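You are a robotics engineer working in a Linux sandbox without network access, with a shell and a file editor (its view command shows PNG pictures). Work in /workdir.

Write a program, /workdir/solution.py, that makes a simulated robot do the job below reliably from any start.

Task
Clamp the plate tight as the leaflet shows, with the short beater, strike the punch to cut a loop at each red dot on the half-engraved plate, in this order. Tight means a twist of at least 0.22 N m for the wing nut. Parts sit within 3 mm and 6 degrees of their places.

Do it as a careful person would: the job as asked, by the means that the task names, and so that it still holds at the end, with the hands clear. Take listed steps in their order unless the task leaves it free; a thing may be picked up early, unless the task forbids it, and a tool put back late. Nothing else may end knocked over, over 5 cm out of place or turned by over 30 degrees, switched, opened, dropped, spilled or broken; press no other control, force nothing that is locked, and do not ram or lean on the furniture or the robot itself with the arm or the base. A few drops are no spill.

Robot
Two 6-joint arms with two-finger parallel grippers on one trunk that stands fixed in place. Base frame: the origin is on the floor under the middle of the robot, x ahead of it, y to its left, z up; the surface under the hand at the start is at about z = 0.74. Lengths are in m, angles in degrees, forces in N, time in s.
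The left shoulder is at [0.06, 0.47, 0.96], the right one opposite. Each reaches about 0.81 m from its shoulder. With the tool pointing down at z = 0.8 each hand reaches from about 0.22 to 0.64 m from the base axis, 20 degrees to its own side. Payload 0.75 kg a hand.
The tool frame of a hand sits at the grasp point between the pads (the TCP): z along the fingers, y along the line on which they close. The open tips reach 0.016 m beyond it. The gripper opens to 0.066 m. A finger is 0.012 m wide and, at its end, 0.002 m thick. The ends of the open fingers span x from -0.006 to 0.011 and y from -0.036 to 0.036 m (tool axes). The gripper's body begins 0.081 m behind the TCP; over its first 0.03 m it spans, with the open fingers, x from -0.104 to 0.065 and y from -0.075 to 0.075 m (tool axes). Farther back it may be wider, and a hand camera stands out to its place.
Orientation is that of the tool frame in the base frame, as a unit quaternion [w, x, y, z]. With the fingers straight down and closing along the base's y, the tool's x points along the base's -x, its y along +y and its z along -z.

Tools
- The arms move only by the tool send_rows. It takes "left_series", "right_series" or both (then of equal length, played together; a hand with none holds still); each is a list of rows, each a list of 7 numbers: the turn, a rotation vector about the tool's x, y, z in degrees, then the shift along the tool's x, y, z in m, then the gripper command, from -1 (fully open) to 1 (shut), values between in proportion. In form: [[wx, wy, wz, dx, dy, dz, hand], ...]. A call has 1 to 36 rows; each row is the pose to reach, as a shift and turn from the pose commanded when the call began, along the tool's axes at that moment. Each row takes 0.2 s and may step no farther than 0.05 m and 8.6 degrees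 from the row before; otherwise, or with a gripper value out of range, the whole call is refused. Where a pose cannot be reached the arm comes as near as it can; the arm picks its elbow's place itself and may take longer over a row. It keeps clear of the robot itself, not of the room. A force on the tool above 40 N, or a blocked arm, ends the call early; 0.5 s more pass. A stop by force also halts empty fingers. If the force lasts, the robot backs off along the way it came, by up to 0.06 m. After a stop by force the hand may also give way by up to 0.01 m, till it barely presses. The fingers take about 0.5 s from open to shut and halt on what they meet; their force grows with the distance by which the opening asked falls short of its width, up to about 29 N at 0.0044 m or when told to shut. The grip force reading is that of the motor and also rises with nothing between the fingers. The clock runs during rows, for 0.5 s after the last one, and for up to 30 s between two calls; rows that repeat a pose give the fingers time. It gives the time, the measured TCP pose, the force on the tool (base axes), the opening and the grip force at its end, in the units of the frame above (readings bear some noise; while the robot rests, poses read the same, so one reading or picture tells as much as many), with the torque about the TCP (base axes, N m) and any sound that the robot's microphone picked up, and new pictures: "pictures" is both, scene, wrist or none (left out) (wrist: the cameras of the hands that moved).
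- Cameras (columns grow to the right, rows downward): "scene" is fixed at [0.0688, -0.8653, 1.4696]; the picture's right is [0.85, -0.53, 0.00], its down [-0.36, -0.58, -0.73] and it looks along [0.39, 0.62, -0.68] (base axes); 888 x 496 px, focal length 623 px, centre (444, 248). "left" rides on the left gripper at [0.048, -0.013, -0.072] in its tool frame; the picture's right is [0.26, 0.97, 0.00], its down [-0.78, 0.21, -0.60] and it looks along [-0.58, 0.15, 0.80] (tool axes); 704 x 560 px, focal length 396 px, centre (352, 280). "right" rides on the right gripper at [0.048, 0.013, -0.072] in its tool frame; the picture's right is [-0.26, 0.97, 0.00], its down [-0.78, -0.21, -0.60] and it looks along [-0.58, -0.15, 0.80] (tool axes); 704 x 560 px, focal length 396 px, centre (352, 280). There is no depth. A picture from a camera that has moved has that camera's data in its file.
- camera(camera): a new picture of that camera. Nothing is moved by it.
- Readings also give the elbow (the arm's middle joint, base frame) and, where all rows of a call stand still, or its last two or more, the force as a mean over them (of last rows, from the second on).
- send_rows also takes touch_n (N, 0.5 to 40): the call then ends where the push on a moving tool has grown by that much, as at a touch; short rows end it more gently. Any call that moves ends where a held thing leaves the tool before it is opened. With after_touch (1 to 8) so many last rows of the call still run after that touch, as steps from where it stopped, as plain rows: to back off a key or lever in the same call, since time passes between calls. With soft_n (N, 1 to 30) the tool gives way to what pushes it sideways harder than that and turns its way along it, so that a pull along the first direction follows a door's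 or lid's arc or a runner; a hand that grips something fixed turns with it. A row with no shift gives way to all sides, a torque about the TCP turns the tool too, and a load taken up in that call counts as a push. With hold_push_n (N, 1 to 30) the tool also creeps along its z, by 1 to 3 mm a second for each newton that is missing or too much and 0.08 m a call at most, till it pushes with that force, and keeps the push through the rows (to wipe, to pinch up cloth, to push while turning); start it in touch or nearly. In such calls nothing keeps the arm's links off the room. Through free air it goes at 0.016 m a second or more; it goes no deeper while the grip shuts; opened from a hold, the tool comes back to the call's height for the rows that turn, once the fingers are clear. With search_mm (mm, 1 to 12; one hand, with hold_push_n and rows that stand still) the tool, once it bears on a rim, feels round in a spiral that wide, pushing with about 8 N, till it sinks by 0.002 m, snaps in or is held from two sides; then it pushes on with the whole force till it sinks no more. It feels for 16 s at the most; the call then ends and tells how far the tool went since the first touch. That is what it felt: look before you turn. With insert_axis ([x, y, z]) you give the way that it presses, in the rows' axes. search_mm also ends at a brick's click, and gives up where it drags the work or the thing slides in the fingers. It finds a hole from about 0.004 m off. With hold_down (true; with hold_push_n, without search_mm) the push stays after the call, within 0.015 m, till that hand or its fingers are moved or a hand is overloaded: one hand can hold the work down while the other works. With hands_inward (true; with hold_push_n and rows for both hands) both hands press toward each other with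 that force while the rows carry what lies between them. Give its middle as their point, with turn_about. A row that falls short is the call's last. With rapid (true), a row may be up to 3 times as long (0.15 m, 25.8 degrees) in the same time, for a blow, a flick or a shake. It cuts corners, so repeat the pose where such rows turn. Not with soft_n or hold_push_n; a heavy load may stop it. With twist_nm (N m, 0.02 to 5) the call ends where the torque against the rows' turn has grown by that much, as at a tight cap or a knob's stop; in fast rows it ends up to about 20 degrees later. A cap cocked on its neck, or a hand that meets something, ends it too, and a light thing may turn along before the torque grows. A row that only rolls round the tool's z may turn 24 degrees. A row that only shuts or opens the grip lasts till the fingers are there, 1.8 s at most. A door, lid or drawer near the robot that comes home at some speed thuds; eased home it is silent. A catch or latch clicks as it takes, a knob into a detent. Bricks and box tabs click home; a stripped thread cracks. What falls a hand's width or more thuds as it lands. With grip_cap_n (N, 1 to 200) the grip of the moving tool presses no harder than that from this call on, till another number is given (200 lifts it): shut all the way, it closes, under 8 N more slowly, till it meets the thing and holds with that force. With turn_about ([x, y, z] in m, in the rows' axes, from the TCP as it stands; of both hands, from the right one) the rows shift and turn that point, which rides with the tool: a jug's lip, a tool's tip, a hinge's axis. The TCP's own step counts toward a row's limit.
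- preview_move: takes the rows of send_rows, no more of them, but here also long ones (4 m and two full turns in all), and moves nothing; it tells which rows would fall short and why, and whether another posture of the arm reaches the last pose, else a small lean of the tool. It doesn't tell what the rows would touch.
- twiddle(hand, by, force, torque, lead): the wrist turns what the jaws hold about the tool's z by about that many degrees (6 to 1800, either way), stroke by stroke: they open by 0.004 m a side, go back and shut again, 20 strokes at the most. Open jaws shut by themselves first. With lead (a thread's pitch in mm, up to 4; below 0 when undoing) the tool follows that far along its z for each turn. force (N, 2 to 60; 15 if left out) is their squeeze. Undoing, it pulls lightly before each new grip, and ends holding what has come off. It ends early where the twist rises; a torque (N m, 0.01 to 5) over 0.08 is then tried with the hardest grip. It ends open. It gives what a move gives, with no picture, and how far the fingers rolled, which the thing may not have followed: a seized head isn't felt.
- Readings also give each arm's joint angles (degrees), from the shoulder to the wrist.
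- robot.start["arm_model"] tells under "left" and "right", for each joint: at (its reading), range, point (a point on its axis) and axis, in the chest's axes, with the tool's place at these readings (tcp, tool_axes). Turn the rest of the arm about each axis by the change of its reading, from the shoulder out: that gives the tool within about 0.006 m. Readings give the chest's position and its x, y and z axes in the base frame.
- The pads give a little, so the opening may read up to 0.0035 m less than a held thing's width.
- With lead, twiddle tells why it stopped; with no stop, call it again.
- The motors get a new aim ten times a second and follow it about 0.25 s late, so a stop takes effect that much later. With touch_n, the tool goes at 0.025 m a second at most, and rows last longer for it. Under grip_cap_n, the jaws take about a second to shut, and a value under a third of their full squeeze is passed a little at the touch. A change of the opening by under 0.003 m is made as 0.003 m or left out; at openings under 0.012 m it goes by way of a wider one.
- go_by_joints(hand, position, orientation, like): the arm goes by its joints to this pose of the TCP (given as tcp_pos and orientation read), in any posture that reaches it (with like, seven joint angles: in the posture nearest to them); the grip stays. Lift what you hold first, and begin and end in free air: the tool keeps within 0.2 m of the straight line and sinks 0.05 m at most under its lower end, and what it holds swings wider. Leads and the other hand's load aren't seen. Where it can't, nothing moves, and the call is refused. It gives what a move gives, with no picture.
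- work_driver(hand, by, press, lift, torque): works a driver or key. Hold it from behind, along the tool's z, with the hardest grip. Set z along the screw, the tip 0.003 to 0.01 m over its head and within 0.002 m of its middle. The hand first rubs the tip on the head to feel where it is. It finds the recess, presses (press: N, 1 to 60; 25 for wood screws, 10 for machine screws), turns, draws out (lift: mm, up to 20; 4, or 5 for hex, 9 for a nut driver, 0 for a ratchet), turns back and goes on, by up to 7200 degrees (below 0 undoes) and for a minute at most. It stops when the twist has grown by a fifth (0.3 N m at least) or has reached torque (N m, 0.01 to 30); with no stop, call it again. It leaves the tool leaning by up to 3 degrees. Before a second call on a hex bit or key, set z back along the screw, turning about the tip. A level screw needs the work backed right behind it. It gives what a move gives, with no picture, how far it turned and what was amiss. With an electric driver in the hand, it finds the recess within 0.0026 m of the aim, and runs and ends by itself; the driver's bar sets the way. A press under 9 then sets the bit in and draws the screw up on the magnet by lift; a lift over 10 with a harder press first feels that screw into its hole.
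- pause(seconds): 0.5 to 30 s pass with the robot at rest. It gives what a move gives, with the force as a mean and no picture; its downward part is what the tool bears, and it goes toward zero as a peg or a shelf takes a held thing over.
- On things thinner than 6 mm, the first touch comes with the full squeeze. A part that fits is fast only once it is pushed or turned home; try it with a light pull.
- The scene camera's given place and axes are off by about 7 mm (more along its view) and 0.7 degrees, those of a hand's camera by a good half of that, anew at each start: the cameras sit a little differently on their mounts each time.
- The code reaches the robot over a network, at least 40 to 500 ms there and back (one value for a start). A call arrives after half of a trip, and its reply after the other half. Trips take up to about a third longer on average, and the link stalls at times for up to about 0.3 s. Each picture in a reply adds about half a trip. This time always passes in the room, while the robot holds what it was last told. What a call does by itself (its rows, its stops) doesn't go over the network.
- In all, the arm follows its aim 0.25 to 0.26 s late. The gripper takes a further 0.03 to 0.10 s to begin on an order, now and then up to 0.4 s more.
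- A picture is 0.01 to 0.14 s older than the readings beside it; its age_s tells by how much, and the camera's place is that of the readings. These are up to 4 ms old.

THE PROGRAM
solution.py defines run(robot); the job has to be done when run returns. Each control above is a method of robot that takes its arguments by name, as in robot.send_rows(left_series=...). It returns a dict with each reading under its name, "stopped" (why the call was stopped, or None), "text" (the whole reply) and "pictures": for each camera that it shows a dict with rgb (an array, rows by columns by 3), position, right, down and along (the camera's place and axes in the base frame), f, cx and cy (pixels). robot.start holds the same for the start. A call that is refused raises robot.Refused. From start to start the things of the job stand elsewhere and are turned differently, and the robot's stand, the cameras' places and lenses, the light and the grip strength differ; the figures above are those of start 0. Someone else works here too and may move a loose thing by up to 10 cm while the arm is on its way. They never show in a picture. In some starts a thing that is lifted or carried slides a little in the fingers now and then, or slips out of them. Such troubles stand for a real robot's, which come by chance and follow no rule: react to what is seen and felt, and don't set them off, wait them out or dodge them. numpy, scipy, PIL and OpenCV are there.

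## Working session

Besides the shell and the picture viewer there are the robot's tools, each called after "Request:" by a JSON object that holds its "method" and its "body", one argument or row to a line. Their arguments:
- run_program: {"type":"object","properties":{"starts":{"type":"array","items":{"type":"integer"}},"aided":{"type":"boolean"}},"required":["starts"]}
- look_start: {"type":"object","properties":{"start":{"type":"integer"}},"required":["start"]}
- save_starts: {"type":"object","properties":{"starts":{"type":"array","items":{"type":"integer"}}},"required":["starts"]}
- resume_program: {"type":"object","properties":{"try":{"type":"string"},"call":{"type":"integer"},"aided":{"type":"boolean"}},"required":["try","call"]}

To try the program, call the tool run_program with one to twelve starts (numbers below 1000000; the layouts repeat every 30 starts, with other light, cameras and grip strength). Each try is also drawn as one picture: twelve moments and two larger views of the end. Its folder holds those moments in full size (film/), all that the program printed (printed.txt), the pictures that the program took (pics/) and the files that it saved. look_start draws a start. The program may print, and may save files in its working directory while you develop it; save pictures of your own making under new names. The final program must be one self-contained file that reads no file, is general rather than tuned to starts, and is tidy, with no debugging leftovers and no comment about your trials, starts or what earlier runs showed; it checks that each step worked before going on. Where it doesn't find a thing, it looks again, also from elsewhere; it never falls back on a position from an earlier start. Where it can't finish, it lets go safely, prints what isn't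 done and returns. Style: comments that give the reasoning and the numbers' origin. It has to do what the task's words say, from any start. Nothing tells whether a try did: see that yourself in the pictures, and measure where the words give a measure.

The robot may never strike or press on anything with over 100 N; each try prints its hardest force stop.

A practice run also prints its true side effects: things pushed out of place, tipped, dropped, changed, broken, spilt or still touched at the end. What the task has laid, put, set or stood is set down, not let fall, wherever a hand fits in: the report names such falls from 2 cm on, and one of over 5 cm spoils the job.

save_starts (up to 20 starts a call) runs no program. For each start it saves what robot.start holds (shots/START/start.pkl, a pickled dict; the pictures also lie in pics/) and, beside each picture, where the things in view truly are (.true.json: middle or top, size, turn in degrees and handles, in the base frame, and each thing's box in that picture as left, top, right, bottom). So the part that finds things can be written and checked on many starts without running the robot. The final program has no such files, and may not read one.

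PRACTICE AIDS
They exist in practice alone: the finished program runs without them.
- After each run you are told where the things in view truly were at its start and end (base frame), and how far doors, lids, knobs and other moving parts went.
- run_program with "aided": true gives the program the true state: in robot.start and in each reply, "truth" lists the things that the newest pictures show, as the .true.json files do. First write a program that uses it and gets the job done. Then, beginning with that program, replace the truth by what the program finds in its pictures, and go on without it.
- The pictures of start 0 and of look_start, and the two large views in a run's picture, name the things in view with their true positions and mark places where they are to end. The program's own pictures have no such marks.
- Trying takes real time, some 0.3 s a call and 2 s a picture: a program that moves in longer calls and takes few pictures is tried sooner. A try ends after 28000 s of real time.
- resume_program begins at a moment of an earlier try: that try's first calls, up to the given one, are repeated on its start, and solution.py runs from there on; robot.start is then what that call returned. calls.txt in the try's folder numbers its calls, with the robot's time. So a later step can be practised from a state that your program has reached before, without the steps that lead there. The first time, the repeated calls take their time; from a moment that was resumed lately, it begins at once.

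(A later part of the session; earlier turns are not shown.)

```bash
cd /workdir; cat src/40_arm.py src/60_plan.py
```

```text
# ----------------------------------------------------------------------------------------------
# Moving an arm. Plans are in true joint angles; the motors read these less the calibrated
# offsets, and are commanded that much further as their friction will hold them back.
# ----------------------------------------------------------------------------------------------

def quaternion_pose(p, q):
    T = shift(p)
    T[:3, :3] = Rotation.from_quat([*q[1:], q[0]]).as_matrix()
    return T


class Arm:
    def __init__(self, robot, side):
        self.robot, self.side = robot, side
        self.offsets = np.zeros(6)
        self.hold, self.load = None, 0.0        # what is in the hand, and its mass in kg
        self.grip = -1.0
        self.learned = np.zeros((2, 6))         # lag beyond the model, going up and going down
        self.read(robot.start)
        picture = robot.start["pictures"][side]
        camera = shift(picture["position"])
        axes = np.array([picture[k] for k in ("right", "down", "along")]).T
        camera[:3, :3] = Rotation.from_matrix(axes).as_matrix()
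        self.nominal_mount = inv(self.reported) @ camera
        self.mount = self.nominal_mount.copy()
        self.rebase(self.reported, self.motors)

    def rebase(self, command, command_q, adrift=True):
        self.command, self.command_q = command, command_q.copy()
        self.aim = self.q                       # the posture that the command is meant to give
        self.way = np.zeros(6)                  # the way each joint last went
        self.adrift = adrift                    # whether the robot's own command may differ from this one

    # -- readings --

    def read(self, reply):
        self.reply, s = reply, self.side
        self.reported = quaternion_pose(reply[s + "_tcp_pos"], reply[s + "_orientation"])
        self.opening, self.force = reply[s + "_gripper_width"], np.array(reply[s + "_ft_force"])
        self.twist = self.reported[:3, 2] @ reply[s + "_ft_torque"]     # N m about the fingers' axis
        # The angles are rounded to 0.1 degrees, which is 1 mm at the tool; the pose refines them.
        q = np.delete(reply[s + "_joint angles"], 2) * JOINT_SIGN[s]
        T = fk(s, q)
        miss = np.r_[pos(self.reported) - pos(T), untwist(self.reported @ inv(T))[3:]]
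        weight = 1 / np.array([1e-4] * 3 + [1e-3] * 3)
        J = jacobian(s, q) * weight[:, None]
        self.motors = q + np.linalg.solve(J.T @ J + np.eye(6) / 0.05 ** 2, J.T @ (miss * weight))

    @property
    def q(self):
        return self.motors + self.offsets

    @property
    def tool(self):
        return fk(self.side, self.q)

    def look(self):
        """A picture with the arm at rest."""
        self.view = View(self, self.send([self.command], pictures="wrist")["pictures"][self.side])
        return self.view

    # -- commands --

    def neutral(self, q):
        """The command under which the joints stay at a posture, with their friction to spare both ways."""
        return q - self.offsets - (self.lag(q, np.ones(6)) + self.lag(q, -np.ones(6))) / 2

    def anchor(self, q):
        """Goes to a posture by an absolute command. Rows count from the robot's last command, which it
        changes without saying to what after a stop or at the end of its reach."""
        command_q = self.neutral(q)
        T = fk(self.side, command_q)
        x, y, z, w = Rotation.from_matrix(T[:3, :3]).as_quat().tolist()
        like = np.insert(q * JOINT_SIGN[self.side], 2, 0).tolist()
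        self.read(self.robot.go_by_joints(hand=self.side, position=pos(T).tolist(),
                                          orientation=[w, x, y, z], like=like))
        self.rebase(T, command_q, False)

    def send(self, poses, **options):
        """Commands these poses, one a row, in as many calls as it takes."""
        for first in range(0, len(poses), 36):
            batch = poses[first:first + 36]
            steps = untwist(inv(self.command) @ np.array(batch))
            rows = np.c_[np.degrees(steps[:, 3:]), steps[:, :3], np.full(len(batch), self.grip)]
            self.read(self.robot.send_rows(**{self.side + "_series": rows.tolist()}, **options))
            if self.reply["stopped"]:
                # After a stop the robot takes a measured pose as its command.
                self.rebase(self.reported, self.motors)
                trouble = Lost if "left the tool" in self.reply["stopped"] else Stopped
                raise trouble(self.reply["stopped"])
            self.command = batch[-1]
        return self.reply

    def lag(self, q, way):
        """Degrees by which each motor comes to rest off its command, going one way or the other.

        Measured in slow moves through free air; it grows with the torque that a joint bears.
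        """
        g = gravity_torque(self.side, q, self.load)
        up = [-0.13, 0.085 * g[1] - 0.4, -0.15, 0.5 * g[3] - 0.15, 0.5 * g[4] - 0.1, -0.1]
        down = [0.15, 0.24 * g[1] + 0.6, 0.15 * g[2], 0.5 * g[3] + 0.15, 0.5 * g[4] + 0.28, 0.1]
        return np.where(way > 0, up + self.learned[0], down + self.learned[1])

    def rows(self, first, last, rapid=False):
        """Poses from one command to the next. A row may step 0.05 m and 8.6 degrees, or 24 if it only
        rolls; a rapid one thrice that."""
        span = untwist(inv(fk(self.side, first)) @ fk(self.side, last))
        most = 8.2 if (last - first)[:5].any() else 23
        share = max(np.linalg.norm(span[:3]) / 0.047, np.degrees(np.linalg.norm(span[3:])) / most)
        return list(fk(self.side, np.linspace(first, last, int(share / (3 if rapid else 1)) + 2)[1:]))

    def drive(self, q, path, speed, hold=1, **options):
        """Commands the way from posture q through others, at so many metres a row at the most."""
        command_q, way, poses = self.command_q, self.way, [self.command]
        for goal in path:
            change = goal - q
            moves = abs(change) > 0.03          # a third of an encoder step
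            way = np.where(moves, np.sign(change), way)
            span = np.linalg.norm(pos(fk(self.side, q)) - pos(fk(self.side, goal)))
            rows = int(np.ceil(max(span / speed, abs(change).max() / speed / 400, 1)))
            for k in range(1, rows + 1):
                via = q + change * k / rows
                aim = np.where(moves, via - self.offsets - self.lag(via, way), command_q)
                poses += self.rows(command_q, aim, options.get("rapid"))
                command_q = aim
            q = np.where(moves, goal, q)
        self.send(poses[1:] + poses[-1:] * hold, **options)
        self.command_q, self.way, self.aim = command_q, way, q

    def follow(self, path, speed=0.04, **options):
        """Moves through postures in free air."""
        if self.adrift:
            with contextlib.suppress(self.robot.Refused):
                before = self.q
                self.anchor(self.q)
                dbg("anchor", self.q - before)
        leg = path[-1] - ([self.q] + list(path))[-2]
        self.drive(self.q, path, speed, **options)
        self.adrift = np.linalg.norm(pos(self.tool - fk(self.side, self.aim))) > 12 * MM
        if self.adrift: dbg("ADRIFT", self.side, speed, self.q - self.aim, self.q.round())
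        # Only slow last legs show the friction; fast ones overshoot.
        if speed <= 0.015 and not self.adrift:
            miss = np.clip(self.q - self.aim, -0.5, 0.5) * (abs(leg) > 0.4) * 0.35
            self.learned = np.clip(self.learned + [miss * (self.way > 0), miss * (self.way < 0)], -0.8, 0.8)

    def ease(self, path, speed=0.004, **options):
        """Slow moves in or near contact. They go on from the last aim and not from the readings,
        so the soft joints give way to what the hand meets."""
        self.drive(self.aim, path, speed, **options)

    def relax(self):
        """Takes the strain off whatever the hand touches: the joints are told to stay where they are."""
        q, command_q = self.q, self.neutral(self.q)
        self.send(self.rows(self.command_q, command_q))
        self.command_q, self.aim, self.way = command_q, q, np.zeros(6)

    def stir(self, radius):
        """Draws a small level circle with waist and wrist, while shoulder and elbow keep their push."""
        share = np.array([0.3, 0, 0, 1, 1, 0])
        steer = share[:, None] * np.linalg.pinv(jacobian(self.side, self.aim)[:2] * share)
        middle = self.aim
        self.ease([middle + steer @ polar(radius, a) for a in range(0, 361, 45)] + [middle], 0.01)

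    def dipped(self, q, depth):
        """The posture in which the shoulder alone has taken the tool down by so much."""
        return q + np.array([0, depth / -jacobian(self.side, q)[2, 1], 0, 0, 0, 0])

    def descend(self, landing, beyond=0.0, speed=0.003):
        """Comes down to a posture by the shoulder, and is told to go `beyond` it. Small steps first
        take up the friction, which varies by several millimetres; the rest is then followed exactly."""
        start, drop = self.tool[2, 3], self.tool[2, 3] - fk(self.side, landing)[2, 3]
        self.drive(self.q, [self.dipped(self.q, 2.5 * MM)], speed)
        for _ in range(6):
            if start - self.tool[2, 3] > MM:
                break
            self.ease([self.dipped(self.aim, 2.5 * MM)], speed)
        self.ease([self.dipped(self.aim, max(drop - start + self.tool[2, 3], 0) + beyond)], speed)
        short = drop - start + self.tool[2, 3]
        if short > 1.5 * MM and not beyond:
            self.ease([self.dipped(self.aim, min(short, 6 * MM))], speed)

    def line_up(self, T, height, point=np.zeros(3), tolerance=0.6 * MM):
        """Gets ready to come down onto a pose by the shoulder alone; gives the posture down there.

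        The shoulder moves smoothly, but the other joints stick and then jump by half a degree,
        some 2 mm at the tool. So they are set beforehand: the wrist is drawn back and brought up
        again till the shoulder's arc takes `point` (tool frame) through its place.
        """
        hover = self.dipped(posture(self.side, T, self.q, point), -height)
        change = np.where(abs(hover - self.q) > [0.3, 0.15, 0.7, 2, 2, 2], hover - self.q, 0)
        if change.any():
            self.follow([self.q + change], 0.01)
        for attempt in range(8):
            landing = posture(self.side, T, self.q, point, keep=(0, 2, 3, 4, 5))
            miss = np.linalg.norm(pos((fk(self.side, landing) - T) @ shift(point)))
            change = (posture(self.side, T, self.q, point, keep=(0, 2)) - self.q) * [0, 0, 0, 1, 1, 1]
            if attempt == 7 or (miss < tolerance * (1 + attempt / 6) and abs(change).max() < 1):
                dbg("line_up", attempt, miss * 1e3)
                return landing
            moves = abs(change) > [1, 1, 1, 0.1, 0.1, 0.4]
            self.follow([self.q + (change - 1.1) * moves, self.q + change * moves], 0.008)

    def line(self, start, end, step=0.015, **how):
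        """Postures along a straight line between two tool poses, without the first."""
        span = np.r_[pos(end) - pos(start), untwist(end @ inv(start))[3:]]
        n = int(max(np.linalg.norm(span[:3]) / step, np.degrees(np.linalg.norm(span[3:])) / 10)) + 1
        path = [self.q]
        for k in range(1, n + 1):
            path.append(posture(self.side, about(pos(start), twist(span * k / n)) @ start, path[-1], **how))
        return path[1:]

    def rise(self, height, speed=0.012):
        self.follow(self.line(self.tool, shift(height * EZ) @ self.tool, 0.01), speed)

    def open_to(self, opening):
        """Sets the fingers' opening for the moves that follow."""
        self.grip = float(np.clip(1 - 2 * opening / MAX_OPENING, -1, 1))

    def set_grip(self, opening, **options):
        """Opens or shuts the fingers with the arm at rest."""
        self.open_to(opening)
        self.send([self.command] * 3, **options)


# ----------------------------------------------------------------------------------------------
# Planning. The far side of the block is at the very end of both arms' reach, so the way a part
# is taken decides whether it can be put there; where no grip suits both ends it is set down and
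# taken anew.
# ----------------------------------------------------------------------------------------------

def disc(radius):
    return cv2.getStructuringElement(cv2.MORPH_ELLIPSE, (2 * radius + 1, 2 * radius + 1))


class Terrain:
    """The height of all that stands on the table, by the millimetre.

    What is above it can also be reached from straight above, so one test covers the way in too.
    """
    CORNER, SIZE = np.array([0.1, -0.85]), np.array([900, 1700])

    def __init__(self, things, aim=2):
        """`aim`: mm by which the hand may be off when it is lined up with care; else that is 7."""
        height = np.full(self.SIZE, TABLE, np.float32)
        for shape, T in [(TRUNK, np.eye(4))] + things:
            for solid in shape.solids:
                cells = (apply(T, solid.corners)[:, :2] - self.CORNER) / MM
                low, high = (np.clip(c, 0, self.SIZE).astype(int) for c in (cells.min(0), cells.max(0) + 2))
                x, y = np.mgrid[low[0]:high[0], low[1]:high[1]] * MM + self.CORNER[:, None, None]
                top = solid.roof(T, x, y)
                if shape.hollow:
                    inside = np.hypot(x - T[0, 3], y - T[1, 3]) < shape.hollow[0] * MM
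                    top[inside] = T[2, 3] + shape.hollow[1] * MM
                patch = height[low[0]:high[0], low[1]:high[1]]
                np.maximum(patch, top, out=patch)
        self.tight, self.wide = cv2.dilate(height, disc(aim)), cv2.dilate(height, disc(7))

    def gap(self, heights, T, points):
        """For each pose, how far the lowest of these points is above the ground under it."""
        gaps = []
        for first in range(0, len(T), 500):
            P = apply(T[first:first + 500].astype(np.float32), points.astype(np.float32))
            i, j = (np.clip((P[..., k] - self.CORNER[k]) / MM + 0.5, 0, self.SIZE[k] - 1).astype(int)
                    for k in (0, 1))
            gaps.append((P[..., 2] - heights[i, j]).min(-1))
        return np.concatenate(gaps) if gaps else np.zeros(0)


FINGER_SKIN = cover(FINGER, 5 * MM)
BODY_SKIN = np.concatenate([cover(solid, 14 * MM) for solid in HAND_BODY])


def finger_points(*openings):
    return np.concatenate([apply(T, FINGER_SKIN) for opening in openings for T in both_fingers(opening)])


def pose_costs(side, T, terrain, openings, lift=0.04):
    """How awkward each tool pose is: about 0 with room all round, infinite if it cannot be had."""
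    flat = T.reshape(-1, 4, 4)
    costs = np.full(len(flat), np.inf)
    # At full stretch a degree of shoulder or elbow is worth under a millimetre, which `posture` makes up for.
    spare = np.array([0, -1.3, 4, 0, 0, 0])
    room = joint_room(ik(side, flat) + spare)
    k = np.flatnonzero(room > 1.5)
    room = np.minimum(room[k], joint_room(ik(side, shift(lift * EZ) @ flat[k]) + spare) + 1)
    k, room = k[room > 1.5], room[room > 1.5]
    fingers = finger_points(*openings)
    corners = np.concatenate([solid.corners for solid in HAND_BODY])
    for heights, points, least in ((terrain.tight, corners, 2), (terrain.tight, fingers, 0.4),
                                   (terrain.wide, BODY_SKIN, 2)):
        gap = terrain.gap(heights, flat[k], points)
        k, room, gap = (a[gap > least * MM] for a in (k, room, gap))
    costs[k] = (2 * np.exp(-room / 7) + np.exp(-gap / (6 * MM))
                + 0.8 * (terrain.gap(terrain.wide, flat[k], fingers) < 0))
    return costs.reshape(T.shape[:-2])


def pinch(point, yaw, pitch, depth):
    """Tool pose that has `point` (mm) between the pads, `depth` mm beyond the TCP."""
    return shift(np.array(point) * MM) @ pointing(yaw, pitch) @ shift(-PAD_X, 0, -depth * MM)


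def settling(shape, lean=0, rest=np.eye(4)):
    """A part that is put down leaning about x rocks on its lowest edge into a rest: both poses."""
    put, settled = resting(shape, turn(0, lean) @ rest), resting(shape, rest)
    edge = shape.corners[apply(put, shape.corners)[:, 2] < 0.1 * MM].mean(0)
    return put, shift(apply(put - settled, edge[None])[0] * [1, 1, 0]) @ settled


class Kind:
    """How a sort of part is handled.

    `grips`: (tool pose in the part's frame, cost); `width`: what the fingers span in them;
    `alike`: turns that leave it looking the same; `rests`: the ways to put it on the table;
    `play`: mm and degrees by which it may sit off the grip, along and about the tool's axes.
    """

    def __init__(self, name, shape, mass, width, grips, alike, rests=None, play=((3, 1, 3), (2, 6, 2))):
        self.name, self.shape, self.mass, self.width = name, shape, mass, width * MM
        self.grips, self.grip_costs = (np.array(column) for column in zip(*grips))
        self.alike, self.rests = np.reshape(alike, (-1, 4, 4)), rests or [settling(shape)]
        self.play, self.held_shape = play, shape
        self.wide = min(self.width + 14 * MM, MAX_OPENING)      # opening on the way to it
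        self.loose = self.width + 5 * MM                        # opening that lets it go
        self.exact = True

    def rough(self, pose, roll, opening):
        """Grips for a part that no hand can take squarely: the open fingers straddle it askew,
        and turn it as they shut. That is good enough to bring it nearer."""
        foot = shift(*apply(pose, self.shape.middle[None])[0, :2], apply(pose, self.shape.corners)[:, 2].min())
        lying = inv(foot) @ pose
        outward = heading(pos(pose) - SHOULDER[nearest_side(pos(pose))])
        yaw, pitch, along, aside, z = np.array(list(itertools.product(
            outward + np.arange(-90, 90, 5), PITCHES[4:], range(-15, 6, 5), range(-8, 9, 4), (5, 6.5, 9, 10.5)))).T
        grips = (turn(2, yaw) @ shift(along * MM, aside * MM, z * MM) @ pointing(0, pitch) @ turn(2, roll)
                 @ shift(-PAD_X, 0, -15 * MM))
        square = np.unique((lying @ self.alike[:, None] @ self.grips)[..., :3, 1].reshape(-1, 3).round(2), axis=0)
        askew = np.degrees(np.arccos(np.minimum(abs(square @ grips[:, :3, 1].T).max(0), 1)))
        grips = inv(lying) @ grips
        costs = steep(pitch) + (askew / 45) ** 2 + (along / 12) ** 2 + abs(aside) / 12 + (z - 5) / 3
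        # The part has to lie between the middles of the pads.
        skin = np.concatenate([cover(solid, 5 * MM) for solid in self.shape.solids])
        between = abs(apply(inv(grips), skin)[..., ::2] - (PAD_X, 6 * MM)).max(-1) < 6 * MM
        keep = between.sum(1) >= 4
        rough = Kind(self.name, self.shape, self.mass, 8, zip(grips[keep], costs[keep]), np.eye(4), [(lying, lying)])
        rough.wide, rough.loose, rough.exact = opening, MAX_OPENING, False
        return rough


ROUND = turn(2, np.arange(0, 360, 7.5))
HALF_TURN = turn(2, [0, 180])
PITCHES = (-40, -30, -20, -10, 0, 10, 20, 30, 38, 44, 48, 52, 56, 60)


def steep(pitch):
    """A steep hand is the stiffest. Tipped backward, its camera looks straight down and misses the foot."""
    return (pitch / 55) ** 2 + np.maximum(-pitch, 0) / 25


KINDS = {kind.name: kind for kind in (
    Kind("anvil", ANVIL, 0.28, 50, [(pinch((0, 0, z), 0, p, 10), steep(p) + (z - 13) / 4)
                                    for p in PITCHES for z in (13, 14.5, 16)], ROUND),
    Kind("ring", RING, 0.1, 17.5, [(pinch((0, 63.2, 12.5), yaw, p, 11), 3 * steep(p))
                                   for p in PITCHES[1:8] for yaw in (0, 180)], ROUND),
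    Kind("plate", PLATE, 0.35, 4, [(turn(2, a) @ shift(0, 82 * MM, 20 * MM) @ turn(0, -lean) @ pinch((0, 0, 0), yaw, p, 8),
                                    3 * steep(p) + abs(lean - 12) / 15)
                                   for a in range(0, 360, 6) for p in (-20, 0, 20) for yaw in (0, 180)
                                   for lean in (4, 12)], np.eye(4),
         play=((0.7, 0.7, 0.05), (0.1, 0.1, 1))),   # only a short arc of its rim is seen in the hand
    Kind("post", POST, 0.08, 18, [(pinch((0, 0, z), 0, p, d), steep(p) + (z - 27) / 20 + (d - 6) / 12)
                                  for p in PITCHES for z, d in ((27, 6), (33, 9), (36, 12))], ROUND),
    Kind("strap", STRAP, 0.05, 18, [(pinch((x, 0, z), 0, p, 11), steep(p) + (x / 25) ** 2 + (z - 7) / 5)
                                    for p in PITCHES for x in (-26, -18, -9, 0, 9, 18) for z in (7, 8.5)], HALF_TURN),
    Kind("nut", NUT, 0.03, 41, [(pinch((0, 0, 18), 90, p, d), (d - 7) / 8)
                                for p in range(-115, 116, 5) for d in (7, 13, 15)], HALF_TURN,
         [settling(NUT, a) for a in (0, 20, -20, 28, -28)] + 2 * [settling(NUT, 0, turn(0, 110))]),
)}


class Station:
    """A place where a part is taken or put: for each arm and grip, the best way to hold it there."""

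    def __init__(self, kind, poses, terrain, openings, slack=None):
        """`poses`: the part's poses that will do; `slack`: what each costs beyond the rest."""
        self.poses = (np.reshape(poses, (-1, 1, 4, 4)) @ kind.alike).reshape(-1, 4, 4)
        tools = self.poses[None] @ kind.grips[:, None]
        costs = np.array([pose_costs(side, tools, terrain, openings) for side in SIDES])
        costs += 0.5 * (angle_between(tools[..., :3, 2], -EZ) / 55) ** 2
        if slack is not None:
            costs += np.repeat(slack, len(kind.alike))
        self.choice, self.costs = costs.argmin(-1), costs.min(-1)
        self.least = (self.costs + kind.grip_costs).min()
        self.settle = None                      # on the table: how the part moves once it is let go


class Move:
    """One arm takes a part at one pose and puts it at another, in one grip."""

    def __init__(self, kind, first, second):
        costs = first.costs + second.costs + kind.grip_costs
        best = np.unravel_index(np.argmin(costs), costs.shape)
        self.cost, self.side, self.grip = costs[best], SIDES[best[0]], kind.grips[best[1]]
        self.start, self.end = first.poses[first.choice[best]], second.poses[second.choice[best]]
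        self.kind, self.settle = kind, second.settle


def parking_stations(kind, terrain, block, rng):
    """Random free patches of the table, each as a place to put a part and a place to take it from."""
    room = int(kind.shape.radius / MM) + 16     # a finger still fits beside its neighbours
    patch = disc(room) > 0
    for _ in range(20000):
        spot = rng.uniform((worktop(block)[0, 0] + room * MM, -0.48), (0.6, 0.45))
        if rng.random() < 0.4:
            spot[1] = rng.normal(0, 0.12)       # both arms reach the middle
        i, j = ((spot - terrain.CORNER) / MM).astype(int)
        heights = terrain.tight[i - room:i + room + 1, j - room:j + room + 1]
        if heights.shape == patch.shape and heights[patch].max() < TABLE + MM:
            site = shift(*spot, TABLE) @ turn(2, rng.uniform(0, 360))
            put, settled = site @ np.array(kind.rests[rng.integers(len(kind.rests))])
            station = Station(kind, put, terrain, (kind.width, kind.loose))
            station.settle, station.settled = settled @ inv(put), settled
            if np.isfinite(station.least):
                yield station


REGRASP = 2.5                                   # cost of setting a part down on the way


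def plan_move(kind, start, goal, terrain, block, rng):
    """The first move of the cheapest chain that brings a part from one station to another."""
    best = Move(kind, start, goal)
    cost, stops = best.cost, []
    for put in parking_stations(kind, terrain, block, rng):
        if cost < start.least + goal.least + REGRASP + 0.03 * len(stops) or len(stops) >= 250:
            break
        put.again = Station(kind, put.settled, terrain, (kind.width, kind.wide))
        put.reach, put.rest = Move(kind, start, put), Move(kind, put.again, goal).cost + REGRASP
        chains = [(put, put.rest)]
        for other in stops:
            chains += [(a, (a.again.costs + b.costs + kind.grip_costs).min() + REGRASP + b.rest)
                       for a, b in ((put, other), (other, put))]
        for first, rest in chains:
            if first.reach.cost + rest < cost:
                best, cost = first.reach, first.reach.cost + rest
        stops.append(put)
    best.total, best.searched = cost, len(stops)
    return best if np.isfinite(cost) else None


def plan_fetch(kind, pose, terrain, with_part, block, rng):
    """A move in a rough grip that brings a part to a patch where the right or left hand has it easy."""
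    # The wider the fingers, the surer the grip; but the block or the leaflet may leave no room for them.
    # Rolled a little, the hand lifts one side of its body over the block's edge.
    for kind in (kind.rough(pose, roll, opening * MM) for roll in (0, 22, -22) for opening in (66, 52, 42, 34)):
        start = Station(kind, pose, with_part, (kind.wide,))
        if np.isfinite(start.least):
            break
    else:
        return None
    # Only the best few grips are tried at the patches.
    keep = np.argsort((start.costs + kind.grip_costs).min(0))[:12]
    kind.grips, kind.grip_costs = kind.grips[keep], kind.grip_costs[keep]
    start = Station(kind, pose, with_part, (kind.wide,))
    moves = []
    for put in itertools.islice(parking_stations(kind, terrain, block, rng), 80):
        move = Move(kind, start, put)
        reach = np.linalg.norm((pos(move.end) - SHOULDER[move.side])[:2])
        move.cost += (3 * np.linalg.norm(pos(move.end) - pos(pose)) + 20 * max(reach - 0.5, 0)
                      + abs(heading((move.end @ inv(pose))[:3, 0])) / 200)
        moves.append(move)
    best = min(moves, key=lambda move: move.cost, default=None)
    return best if best and np.isfinite(best.cost) else None
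```

```bash
cd /workdir; cat src/65_places.py src/70_shop.py
```

```text
# ----------------------------------------------------------------------------------------------
# The clamp as the leaflet shows it, in the block's frame and in the leaflet's order. Of three
# like parts the far one comes first, while the hand can still lean over the near places.
# ----------------------------------------------------------------------------------------------

class Place:
    """Where a part belongs. `entry`: how many mm over that it meets the rim or stud that guides it;
    nothing guides the plate."""

    def __init__(self, name, station, radius, height, entry):
        self.name, self.entry = name, entry * MM
        self.pose = turn(2, station) @ shift(radius * MM, 0, height * MM)
        self.thing = None

    def choices(self):
        """The poses in which the part may be brought, and what each costs."""
        if self.name == "nut":
            return self.pose @ turn(2, np.arange(0, 180, 7.5)), None
        if self.name == "post":
            # The far one is reached only with the stud between the fingers and the hand close over
            # the plate's rim. Half way in it is guided enough to be let go.
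            rises, spins = np.repeat([0, 2.5, 5], 3), np.tile([0, 2.5, 5], 3)
            return self.pose @ shift(0, 0, rises * MM) @ turn(2, spins), rises / 8
        return self.pose, None

    def met_by(self, pose):
        """Whether a part at this pose is in place, by two thirds of the 3 mm and 6 degrees allowed."""
        off = inv(self.pose) @ pose
        period = {"plate": 360, "strap": 180}.get(self.name)
        slanted = min(angle_between(off[:3, 2], [EZ, -EZ]))
        dbg("met", self.name, pos(off) * 1e3, slanted, heading(off[:3, 0]))
        if self.name == "nut":                  # it hangs loosely on its stud as yet
            return np.linalg.norm(pos(off)) < 4 * MM and slanted < 10
        # Heights are seen less well from above; a part that rests on a rim is at least 4.7 mm too high.
        return (np.linalg.norm(pos(off)[:2]) < 2.2 * MM and pos(off)[2] < 3 * MM and slanted < 4
                and not (period and abs(wrap(heading(off[:3, 0]), period)) > 4))


STRAP_TOP, NUT_LOOSE = 52, 59.3                 # mm; a nut slides down its stud that far by itself


def leaflet_places():
    return ([Place("anvil", 0, 0, 0, 5.3), Place("ring", 0, 0, 0, 4.7), Place("plate", 0, 0, 12, 0)]
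            + [Place("post", a, SOCKET_CIRCLE, 0, SOCKET_HEIGHT) for a in STATIONS]
            + [Place("strap", a, STUD_CIRCLE, 40, STUD_HEIGHT - 40) for a in STATIONS]
            + [Place("nut", a, STUD_CIRCLE, NUT_LOOSE + 1, STUD_HEIGHT - NUT_LOOSE - 1) for a in STATIONS])


# ----------------------------------------------------------------------------------------------
# The workplace: what stands where, and safe ways between postures
# ----------------------------------------------------------------------------------------------

PARKED = np.array([0, -25, 115, 0, 80, 0.0])    # folded back, high over the arm's own side
# Swing of the hand from the way it reaches, pitch, lean and distance of the views of the block.
CALIBRATION_VIEWS = [(-20, -5, 0, 0.4), (-58, 5, 10, 0.29), (68, -10, -20, 0.25), (-12, 15, -10, 0.21),
                     (-95, -15, 15, 0.23)]
# Middles of the views of the table (y towards the arm's own side); they overlap by half.
SWEEP = [(0.66, 0.14), (0.68, 0.33), (0.62, 0.52), (0.42, 0.54), (0.42, 0.38), (0.4, 0.2)]


class Thing:
    def __init__(self, name, shape, pose):
        self.name, self.shape, self.pose = name, shape, pose
        self.placed = False

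    @property
    def middle(self):
        return apply(self.pose, self.shape.middle[None])[0]


def hand_skin(arm, opening):
    """Points on a hand and on what it holds, in the tool's frame."""
    load = [arm.hold.load] if arm.hold else []
    return np.concatenate([BODY_SKIN, finger_points(opening)[::3], *load])


class Shop:
    def __init__(self, robot):
        self.arms = {side: Arm(robot, side) for side in SIDES}
        self.calibration = Calibration(self.arms)
        self.things = []
        self.waiting, self.in_the_way = None, []    # an arm that stays over the block, and its shapes
        self.rng = np.random.default_rng(0)

    @property
    def block(self):
        return self.calibration.block

    def standing(self, *without):
        block = [] if self.block is None else [(BLOCK, self.block)]
        without += tuple(arm.hold.thing for arm in self.arms.values() if arm.hold)
        return block + [(t.shape, t.pose) for t in self.things if t not in without]

    def named(self, name):
        return [thing for thing in self.things if thing.name == name]

    def in_stand(self, punch):
        held = any(arm.hold and arm.hold.thing is punch for arm in self.arms.values())
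        return not held and np.linalg.norm(pos(punch.pose) - pos(self.named("stand")[0].pose)) < 0.02

    def terrain(self, *without):
        return Terrain(self.standing(*without) + self.in_the_way)

    def solids(self, near, *without, block=True):
        """What may hide something near a point from a hand camera."""
        return [(solid, T) for shape, T in self.standing(*without)[not block:] for solid in shape.solids
                if np.linalg.norm(apply(T, shape.middle[None])[0] - near) < shape.radius + 0.25]

    def park(self, arm):
        if abs(arm.q - PARKED).max() > 5:
            self.travel(arm, PARKED)

    def end_waiting(self):
        """Frees the arm that stays over the block, once the other is out of its way."""
        for arm in self.arms.values():
            if self.waiting not in (None, arm):
                self.park(arm)
        self.waiting, self.in_the_way = None, []

    def travel(self, arm, goal, terrain=None, margin=0.02):
        """Goes up, across and down to a posture, no higher than is needed to clear everything."""
        for other in self.arms.values():
            if other not in (arm, self.waiting) and abs(goal - PARKED).max() > 5:
                self.park(other)
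        terrain, skin = terrain or self.terrain(), hand_skin(arm, arm.opening)
        start, end = arm.tool, fk(arm.side, goal)
        best, best_gap = None, -np.inf
        for height in TABLE + np.array([0, 0.08, 0.11, 0.14, 0.17, 0.21, 0.26, 0.32]):
            up, down = (shift(max(height - T[2, 3], 0) * EZ) @ T for T in (start, end))
            first = arm.line(start, up, 0.04) if height > start[2, 3] else [arm.q]
            last = [goal]
            for k in range(int(np.ceil((down[2, 3] - end[2, 3]) / 0.04))):
                last.insert(0, posture(arm.side, shift(min(0.04 * k + 0.04, height - end[2, 3]) * EZ) @ end, last[0]))
            across = fk(arm.side, np.linspace(first[-1], last[0], 40))
            gap = terrain.gap(terrain.wide, across, skin).min()
            if gap > best_gap:
                best, best_gap = first + last, gap
            if gap > margin:
                break
        if best_gap < 0:
            raise Failed("there is no clear way for the arm")
        arm.follow(best, 0.03 if arm.hold else 0.044)

    # -- looking about --

    def peek(self, arm, target, distance, swing=0.0, pitch=-15, lean=0.0):
        """A view of a point from some distance, with the hand swung round by so many degrees."""
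        outward = unit((target - SHOULDER[arm.side]) * [1, 1, 0])
        T = viewpoint(arm, target, distance, heading(outward) + swing, pitch, lean)
        terrain, skin = self.terrain(), hand_skin(arm, MAX_OPENING)
        # What is too far for a view from above is looked at more and more from the side.
        for tip in range(0, 70, 3):
            tipped = about(target, twist(np.r_[0, 0, 0, np.radians(tip) * np.cross(outward, EZ)])) @ T
            if joint_room(ik(arm.side, tipped)) > 3 and terrain.gap(terrain.wide, tipped[None], skin)[0] > 0.03:
                self.travel(arm, ik(arm.side, tipped), terrain)
                return [arm.look()]
        return []

    def calibrate(self, arm):
        """Looks at the block from postures that differ in every joint, till five views agree."""
        views, sighted, side = [], 0, np.sign(-SHOULDER[arm.side][1])
        for k, (swing, pitch, lean, distance) in enumerate(2 * CALIBRATION_VIEWS):
            known = self.block is not None
            target = pos(self.block) if known else np.array([0.47, 0, BLOCK_TOP])
            for view in self.peek(arm, target, distance + 0.01 * k, side * (swing + 4 * k), pitch, side * lean):
                views.append(view)
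                fit = spot_block(view, target if known else None)
                if fit:
                    self.calibration.add(view, fit)
                    sighted += 1
            if sighted >= 5 or (sighted == 4 and k >= 4):
                break
        if sighted < 3:
            raise Failed(f"the {arm.side} camera does not find the block")
        mount = spot_fingers(views)
        if mount:
            self.calibration.mounts[arm.side] = mount
            self.calibration.solve()
        return views

    def sweep(self, arm, swing=0.0):
        """Views that cover an arm's half of the table; shut fingers hide less of them."""
        arm.open_to(0)
        side = np.sign(SHOULDER[arm.side][1])
        return [view for x, y in SWEEP for view in self.peek(arm, np.array([x, side * y, TABLE]), 0.34, swing)]

    def nearest_arm(self, point):
        return self.arms[nearest_side(point)]

    def find(self, name, count, views, near=None):
        """Poses of things not yet known. Doubtful ones get a closer look, missing ones a wider search."""
        for attempt in range(6):
            close = near is not None and attempt < 3
            area = worktop(self.block)
            if close:
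                area = np.clip([near[:2] - 0.16, near[:2] + 0.16], *area)
            fits = search(views, name, self.standing(), count, area)
            doubtful = [fit for fit in fits if fit.match < (0.48 if attempt else 0.6)]
            dbg("find", name, attempt, [round(f.match, 2) for f in fits])
            if len(fits) == count and not doubtful:
                return [fit.pose for fit in fits]
            swing = (70, -70, 0)[attempt % 3]
            for fit in doubtful:
                views += self.peek(self.nearest_arm(pos(fit.pose)), pos(fit.pose), 0.2, swing, 0)
            if close:
                views += self.peek(self.nearest_arm(near), near, 0.33, swing)
            elif len(fits) < count or attempt % 2:
                for arm in self.arms.values():
                    views += self.sweep(arm, swing)
        raise Failed(f"a {name} was not found")

    def survey(self):
        """Calibrates both arms and finds everything on the table."""
        for arm in self.arms.values():
            arm.anchor(PARKED)
        views = []
        for arm in reversed(self.arms.values()):
            own = self.calibrate(arm)
            own += self.sweep(arm)
            arm.table_colour = table_colour(own, self.block)
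            views += own
        for view in views:
            view.locate()
        leaflet = spot_leaflet(views, self.block)
        if leaflet is not None:
            self.things.append(Thing("leaflet", LEAFLET, leaflet))
        for name, look in LOOKS.items():
            self.things += [Thing(name, look.shape, T) for T in self.find(name, look.count, views)]
            if name == "stand":
                self.things.append(Thing("punch", PUNCH, self.things[-1].pose @ shift(0, 0, PUNCH_IN_STAND)))

    def find_again(self, thing):
        """Looks for a thing that was moved or has slipped away, first round where it was."""
        near, arm = thing.middle, self.nearest_arm(thing.middle)
        gone = [thing] + [t for t in self.named("punch") if thing.name == "stand" and self.in_stand(t)]
        self.things = [t for t in self.things if t not in gone]
        arm.open_to(0)
        try:
            before, thing.pose = thing.pose, self.find(thing.name, 1, self.peek(arm, near, 0.33), near)[0]
            for punch in gone[1:]:
                punch.pose = shift(pos(thing.pose) - pos(before)) @ punch.pose
        finally:
            self.things += gone
```

```bash
cd /workdir; cat src/75_handle.py src/78_build.py src/90_run.py
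```

```text
# ----------------------------------------------------------------------------------------------
# Taking and putting. The hand's camera sees both the part and its place, so what is corrected
# is the gap between the two, in which the arm's own errors cancel.
# ----------------------------------------------------------------------------------------------

def imagined(arm, tool, opening):
    """The view that a hand's camera would have from a tool pose; only its geometry is of use."""
    view = copy.copy(arm.view)
    view.tool, view.camera, view.opening = tool, tool @ arm.mount, opening
    return view


def lookout(shop, arm, thing, tool, terrain):
    """A posture a little back from and over a tool pose, with a good view of a thing."""
    best, best_score = None, -np.inf
    opening = arm.opening if arm.hold else MAX_OPENING
    skin = hand_skin(arm, opening)
    others, top = shop.solids(thing.middle, thing), apply(thing.pose, thing.shape.corners)[:, 2].max()
    # A hand that lies nearly level with its camera underneath has to bow to see the table.
    for bow in (0, 25, 45):
        for back, up in itertools.product((0, 0.025, 0.05, 0.08), (0.02, 0.04, 0.07, 0.1, 0.13)):
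            q = posture(arm.side, shift(up * EZ) @ tool @ shift(0, 0, -back) @ turn(1, bow), ik(arm.side, tool))
            T = fk(arm.side, q)
            # The hand stays above the thing's top, in case it has been moved under it.
            if terrain.gap(terrain.wide, T[None], skin)[0] > 4 * MM and apply(T, skin)[:, 2].min() > top + 3 * MM:
                view = imagined(arm, T, opening)
                points = apply(thing.pose, outline(view, thing.shape, thing.pose, 12)[0])
                score = (view.inside(view.project(points), 15) & ~view.hidden(points, others)).mean() - 2 * (back + up)
                if score > best_score:
                    best, best_score = q, score
        if best_score > 0.4:
            break
    if best is None:
        raise Failed(f"there is no room to look at the {thing.name}")
    return best


def refit(shop, views, thing, stray=6, reaches=(22, 14, 8, 5, 3, 3)):
    """Fits a thing that stands on a level top to new views of it."""
    spin = 0.01 if thing.name in ("anvil", "ring", "post", "stand", "punch") else stray
    lean = 3 if thing.name == "punch" else 0.5  # it has that much play in its stand
    return fit_shape(views, thing.shape, thing.pose, freedom([stray, stray, 1.5], [lean, lean, spin]),
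                     reaches, shop.solids(thing.middle, thing))


class Hold:
    """A thing in a hand. `grip` is the tool's pose in the thing's frame."""

    def __init__(self, shop, arm, thing, kind, grip):
        self.shop, self.arm, self.thing, self.kind, self.grip = shop, arm, thing, kind, grip
        self.skin = np.concatenate([cover(solid, 8 * MM) for solid in thing.shape.solids])
        self.origin = thing.pose                # where it was taken

    @property
    def pose(self):
        return self.arm.tool @ inv(self.grip)

    @property
    def load(self):
        """Points of the thing in the tool's frame."""
        return apply(inv(self.grip), self.skin)

    @property
    def firm(self):
        """Whether the thing still keeps the fingers apart; the pads give by up to 3.5 mm."""
        return self.arm.opening > self.kind.width * 0.6 - 2 * MM

    def check(self):
        if not self.firm:
            raise Lost(f"the {self.thing.name} is not in the hand")

    def measure(self, view):
        """Sees how the thing sits in the fingers: it can slide along the pads and pivot between them."""
        self.check()
        guess = view.tool @ inv(self.grip)
        # The fit turns the thing about its own origin, so the pivot between the pads is moved there.
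        A = np.eye(6)
        A[:3, 3:] = np.cross(np.eye(3), pos(view.tool) - pos(guess)).T * -1
        prior = freedom(*self.kind.play, view.tool)
        fits = []
        for pivot, slide in [(0, 0)] + [(a, 0) for a in (-4, 4, -8, 8, -12, 12, -17, 17, -22, 22)] + [(0, 5), (0, 10)]:
            start = shift(-slide * MM * EZ) @ view.tool @ turn(1, pivot) @ inv(self.grip)
            fits.append(fit_shape([view], self.kind.held_shape, start, A.T @ prior @ A, (24, 16, 10, 6, 4, 3, 3)))
            if fits[-1].match > 0.65:
                break
        # Only a clearly better fit is believed over the one that stays near the last grip.
        fit = max(fits, key=lambda fit: fit.match + 0.15 * (fit is fits[0]))
        if fit.match > 0.45:
            self.grip = inv(fit.pose) @ view.tool
        return fit

    def carry(self, pose):
        """Takes the thing to a pose in free air."""
        goal = posture(self.arm.side, pose @ self.grip, self.arm.q, pos(inv(self.grip)))
        self.shop.travel(self.arm, goal)
        self.check()

    def line_up(self, pose, height, tolerance=0.6 * MM):
        return self.arm.line_up(pose @ self.grip, height, pos(inv(self.grip)), tolerance)

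    def above(self, pose):
        """How far the thing is over a pose, where the fingers hold it."""
        return self.arm.tool[2, 3] - (pose @ self.grip)[2, 3]

    def release(self, rise=0.04):
        arm = self.arm
        self.thing.pose = self.pose
        arm.load = 0.0
        arm.relax()
        arm.set_grip(self.kind.loose)
        arm.hold = None
        arm.rise(rise)


def take(shop, thing, move, lift=0.03, views=()):
    """Takes a thing as planned, after a last look at it. If that upsets the plan, it gives None."""
    arm, kind, terrain = shop.arms[move.side], move.kind, shop.terrain()
    tool = move.start @ move.grip
    arm.open_to(MAX_OPENING)
    shop.travel(arm, lookout(shop, arm, thing, tool, terrain), terrain)
    view = arm.look()
    fit = refit(shop, [view, *views], thing)
    dbg("take", thing, view, fit)
    if fit.match < 0.45:
        raise Moved(thing)
    change = fit.pose @ inv(thing.pose)
    thing.pose = change @ move.start
    if np.linalg.norm(pos(change @ tool) - pos(tool)) > 7 * MM or abs(heading(change[:3, 0])) > 8:
        return None
    tool = change @ tool
    above = shift(0.03 * EZ) @ tool
    arm.open_to(kind.wide)
    hover = arm.dipped(posture(arm.side, tool, arm.q), -7 * MM)
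    arm.follow(arm.line(arm.tool, above) + arm.line(above, fk(arm.side, hover)), 0.012)
    arm.descend(arm.line_up(tool, 7 * MM, tolerance=1.2 * MM))
    dbg("at", untwist(arm.tool @ inv(tool))[3:] * 57, (pos(arm.tool) - pos(tool)) * 1e3)
    arm.set_grip(0)
    arm.hold = Hold(shop, arm, thing, kind, inv(thing.pose) @ arm.tool)
    dbg("width", arm.opening)
    arm.hold.check()
    arm.load = kind.mass
    arm.rise(lift, 0.01)
    arm.hold.check()
    return arm.hold


def set_down(hold, pose, settle=np.eye(4)):
    """Puts a thing down on a level top; `settle` is how it will move once it is let go."""
    arm, thing = hold.arm, hold.thing
    hold.carry(shift(0.02 * EZ) @ pose)
    if hold.kind.exact:
        view = arm.look()
        fit = hold.measure(view)
        dbg("held", hold.thing, view, fit)
    arm.descend(hold.line_up(pose, 8 * MM, 3 * MM), 2.5 * MM)
    dbg("down", hold.above(pose) * 1e3)
    hold.release()
    thing.pose = shift((pos(thing.pose) - pos(pose)) * [1, 1, 0]) @ settle @ pose
    if not hold.kind.exact:
        hold.shop.find_again(thing)


def align(hold, goal, entry):
    """Brings a thing just over its place (block frame) by sight. Gives that place as this arm sees it,
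    and the posture in which the thing enters it."""
    shop, arm, thing = hold.shop, hold.arm, hold.thing
    site, spread = shop.block, inv(freedom([2.5] * 3, [0.5] * 3))
    hold.carry(shift((entry + 0.03) * EZ) @ site @ goal)
    for k in range(4):
        view = arm.look()
        held = hold.measure(view)
        others = shop.solids(hold.pose[:3, 3], thing, block=False) + [(s, hold.pose) for s in thing.shape.solids]
        fit = fit_shape([view], BLOCK_CLOSE, site, inv(spread), (12, 8, 5, 3, 3), others)
        if fit.match > 0.45:
            site, spread = fit.pose, inv(fit.information)
        spread = spread + inv(freedom([0.4] * 3, [0.1] * 3))
        before = arm.q
        landing = hold.line_up(shift(max(entry - MM, 0) * EZ) @ site @ goal, (7 if entry else 11) * MM)
        dbg("align", thing, view, held, fit, pos(inv(shop.block) @ site) * 1e3, pos(inv(hold.grip)) * 1e3)
        if k and abs(arm.q - before).max() < 0.6:
            break
    return site @ goal, landing


def press_to(hold, seat, depth):
    """Pushes a thing down till it is no more than `depth` over its seat, feeling round if it catches."""
    for radius in (1.5, 2.5, 3.5, 4.5):
        dbg("press", hold.above(seat) * 1e3, depth * 1e3, hold.arm.force, (pos(hold.pose) - pos(seat))[:2] * 1e3)
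        if hold.above(seat) < depth:
            return True
        hold.arm.stir(radius * MM)
    return hold.above(seat) < depth


def insert(hold, goal, entry):
    """Puts a thing into its place; `entry` is the height over that at which it could catch on a rim."""
    arm = hold.arm
    for attempt in range(4):
        seat, landing = align(hold, goal, entry)
        # 5 mm of overtravel press with 5 to 15 N, depending on the arm's reach.
        arm.descend(landing, np.clip(entry, 2.5 * MM, 5 * MM))
        entered = not entry or press_to(hold, seat, max(entry - 2.8 * MM, 2.2 * MM))
        while entry and entered and hold.above(seat) > 1.2 * MM:
            before = hold.above(seat)
            down = min(before + 3 * MM, 8 * MM)
            arm.drive(arm.q, arm.line(arm.tool, shift(0, 0, -down) @ arm.tool, 0.004), 0.003)
            entered = press_to(hold, seat, max(before - 2 * MM, 2.8 * MM))
            if before < 3.5 * MM:
                break
        if entered:
            dbg("seat", hold.above(seat) * 1e3, arm.force)
            return hold.release()
        arm.rise(entry + 0.01 - hold.above(seat), 0.006)
    raise Failed(f"the {hold.thing.name} does not go into its place")


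def inspect(shop, arm, thing, play):
    """Sees how a thing sits on the block, by fitting both to the same views; gives its pose there.

    `play`: mm by which its place lets it stray sideways.
    """
    arm.open_to(MAX_OPENING)
    pose, seen = thing.pose, 0
    prior = freedom([play, play, 3], [3, 3, 5 if LOOKS[thing.name].period else 0.01])
    for swing in (None, 0, 60, -60):
        for view in [arm.look()] if swing is None else shop.peek(arm, thing.middle, 0.2, swing, 10):
            site = fit_shape([view], BLOCK_CLOSE, shop.block, freedom([2] * 3, [0.4] * 3), (10, 7, 5, 3, 3),
                             shop.solids(thing.middle, block=False))
            error = site.pose @ inv(shop.block) if site.match > 0.4 else np.eye(4)
            fit = fit_shape([view], thing.shape, error @ pose, prior, (14, 9, 6, 4, 3, 3), shop.solids(thing.middle, thing))
            spread = np.sqrt(np.diag(inv(fit.information)))
            dbg("inspect", thing, view, fit, site, spread * ([1e3] * 3 + [57] * 3))
            if fit.match > 0.45:
                pose, prior, seen = inv(error) @ fit.pose, fit.information, seen + 1
                if spread[:3].max() < 1.1 * MM and spread[5] < np.radians(2):
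                    thing.pose = pose
                    return inv(shop.block) @ pose
    if seen < 2:
        raise Lost(f"the {thing.name} is not seen in its place")
    thing.pose = pose
    return inv(shop.block) @ pose


# ----------------------------------------------------------------------------------------------
# Putting the clamp together
# ----------------------------------------------------------------------------------------------

def get_clear(shop, trouble):
    """After a stop or a slip: lifts the hands that are down at work. Gives the things that are missing."""
    note("trouble:", trouble)
    dbg("TROUBLE", trouble)
    dropped = [trouble.thing] if isinstance(trouble, Moved) else []
    for arm in shop.arms.values():
        with contextlib.suppress(Lost, Stopped):
            arm.send([arm.command] * 3)         # the fingers get time to shut on nothing
        if arm.hold and not arm.hold.firm:
            dropped.append(arm.hold.thing)
            arm.hold.thing.pose = arm.hold.pose
            arm.hold, arm.load = None, 0.0
            dbg("dropped", dropped[-1], arm.look(), pos(dropped[-1].pose), tru(shop, arm, dropped[-1].name))
        if arm.tool[2, 3] < TABLE + 0.2 and arm is not shop.waiting:
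            with contextlib.suppress(Lost, Stopped):
                arm.rise(0.04)
    return dropped


def recover(shop, thing, trouble):
    """Gets back to empty hands, and to knowing where a thing is."""
    for attempt in range(3):
        get_clear(shop, trouble)
        try:
            for arm in shop.arms.values():
                if arm.hold:
                    return set_down(arm.hold, arm.hold.origin)
            return shop.find_again(thing)
        except (Lost, Stopped) as again:
            trouble = again
    raise Failed(f"trouble with a {thing.name}: {trouble}")


def start_station(shop, thing, terrain):
    kind = KINDS[thing.name]
    return Station(kind, thing.pose, terrain, (kind.width, kind.wide))


def fetch(shop, thing):
    """Brings a part that is too far or too cramped for a square grip to an easier spot."""
    move = plan_fetch(KINDS[thing.name], thing.pose, shop.terrain(thing), shop.terrain(), shop.block, shop.rng)
    if move is None:
        return False
    dbg("fetch", thing, move.side, move.cost, pos(move.start), pos(move.end))
    hold = take(shop, thing, move)
    if hold:
        set_down(hold, move.end, move.settle)
    return True


def fetch_early(shop, places):
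    """Fetches the parts that the finished clamp would shut off, while the block is still bare."""
    clamp = [(KINDS[place.name].shape, shop.block @ place.pose) for place in places]
    for thing in [t for t in shop.things if t.name in ("post", "strap", "nut")]:
        for attempt in range(3):
            if start_station(shop, thing, Terrain(shop.standing(thing) + clamp)).least < 3:
                break
            try:
                if not fetch(shop, thing):
                    break
            except (Lost, Stopped) as trouble:
                recover(shop, thing, trouble)


def goal_station(shop, place, thing):
    kind, (poses, slack) = KINDS[place.name], place.choices()
    for aim in (1, 0):                          # parts are put by sight, and may brush a stud if need be
        goal = Station(kind, shop.block @ poses, Terrain(shop.standing(thing), aim), (kind.width, kind.loose), slack)
        if np.isfinite(goal.least):
            return goal
    raise Failed(f"no hand reaches the place of a {place.name}")


def fit_part(shop, place):
    """Brings a part into its place and sees that it sits there."""
    kind = KINDS[place.name]
    spare = [t for t in shop.things if t.name == place.name and not t.placed]
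    goal = goal_station(shop, place, spare[0])
    starts = [start_station(shop, t, shop.terrain(t)) for t in spare]
    thing = spare[np.argmin([min(Move(kind, start, goal).cost, start.least + 10) for start in starts])]
    for attempt in range(14):
        try:
            terrain = shop.terrain(thing)
            start = start_station(shop, thing, terrain)
            move = np.isfinite(start.least) and plan_move(kind, start, goal_station(shop, place, thing), terrain, shop.block, shop.rng)
            if not move:
                if not fetch(shop, thing):
                    raise Failed(f"no hand can take a {thing.name}")
                continue
            dbg("plan", thing, move.side, move.settle is None, move.cost, move.total, move.searched,
                int(angle_between((move.start @ move.grip)[:3, 2], -EZ)), int(angle_between((move.end @ move.grip)[:3, 2], -EZ)))
            hold = take(shop, thing, move)
            if hold and move.settle is not None:
                set_down(hold, move.end, move.settle)
            elif hold:
                end = inv(shop.block) @ move.end
                insert(hold, end, place.entry + place.pose[2, 3] - end[2, 3])
                thing.pose = shift(0, 0, place.pose[2, 3] - end[2, 3]) @ move.end
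                if place.met_by(inspect(shop, hold.arm, thing, 0.8 if place.entry else 3)):
                    place.thing, thing.placed = thing, True
                    return
        except (Lost, Stopped) as trouble:
            recover(shop, thing, trouble)
    raise Failed(f"a {place.name} does not stay in its place")


# ----------------------------------------------------------------------------------------------
# The job
# ----------------------------------------------------------------------------------------------

def let_go(shop, chasing):
    """Puts back whatever the hands hold, and takes them out of the way."""
    with contextlib.suppress(Failed):
        shop.end_waiting()
    for arm in shop.arms.values():
        with contextlib.suppress(Failed):
            if arm.hold:
                if arm.hold.thing.name == "punch":
                    chasing.return_punch()
                else:
                    set_down(arm.hold, arm.hold.origin)
        with contextlib.suppress(Failed):
            shop.park(arm)


def run(robot):
    shop, places, chasing = Shop(robot), leaflet_places(), None
    to_do = ["put the clamp together", "tighten the wing nuts", "cut the loops and put the tools back"]
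    try:
        shop.survey()
        fetch_early(shop, places)
        for place in places:
            fit_part(shop, place)
        to_do.pop(0)
        tighten_clamp(shop, [place for place in places if place.name == "nut"])
        to_do.pop(0)
        chasing = Chasing(shop)
        chasing.finish()
        to_do.pop(0)
    except (Failed, robot.Refused) as trouble:
        dbg("GIVE UP", trouble)
        note("giving up:", trouble)
    let_go(shop, chasing)
    note("not done: " + "; ".join(to_do) if to_do else "done")
```

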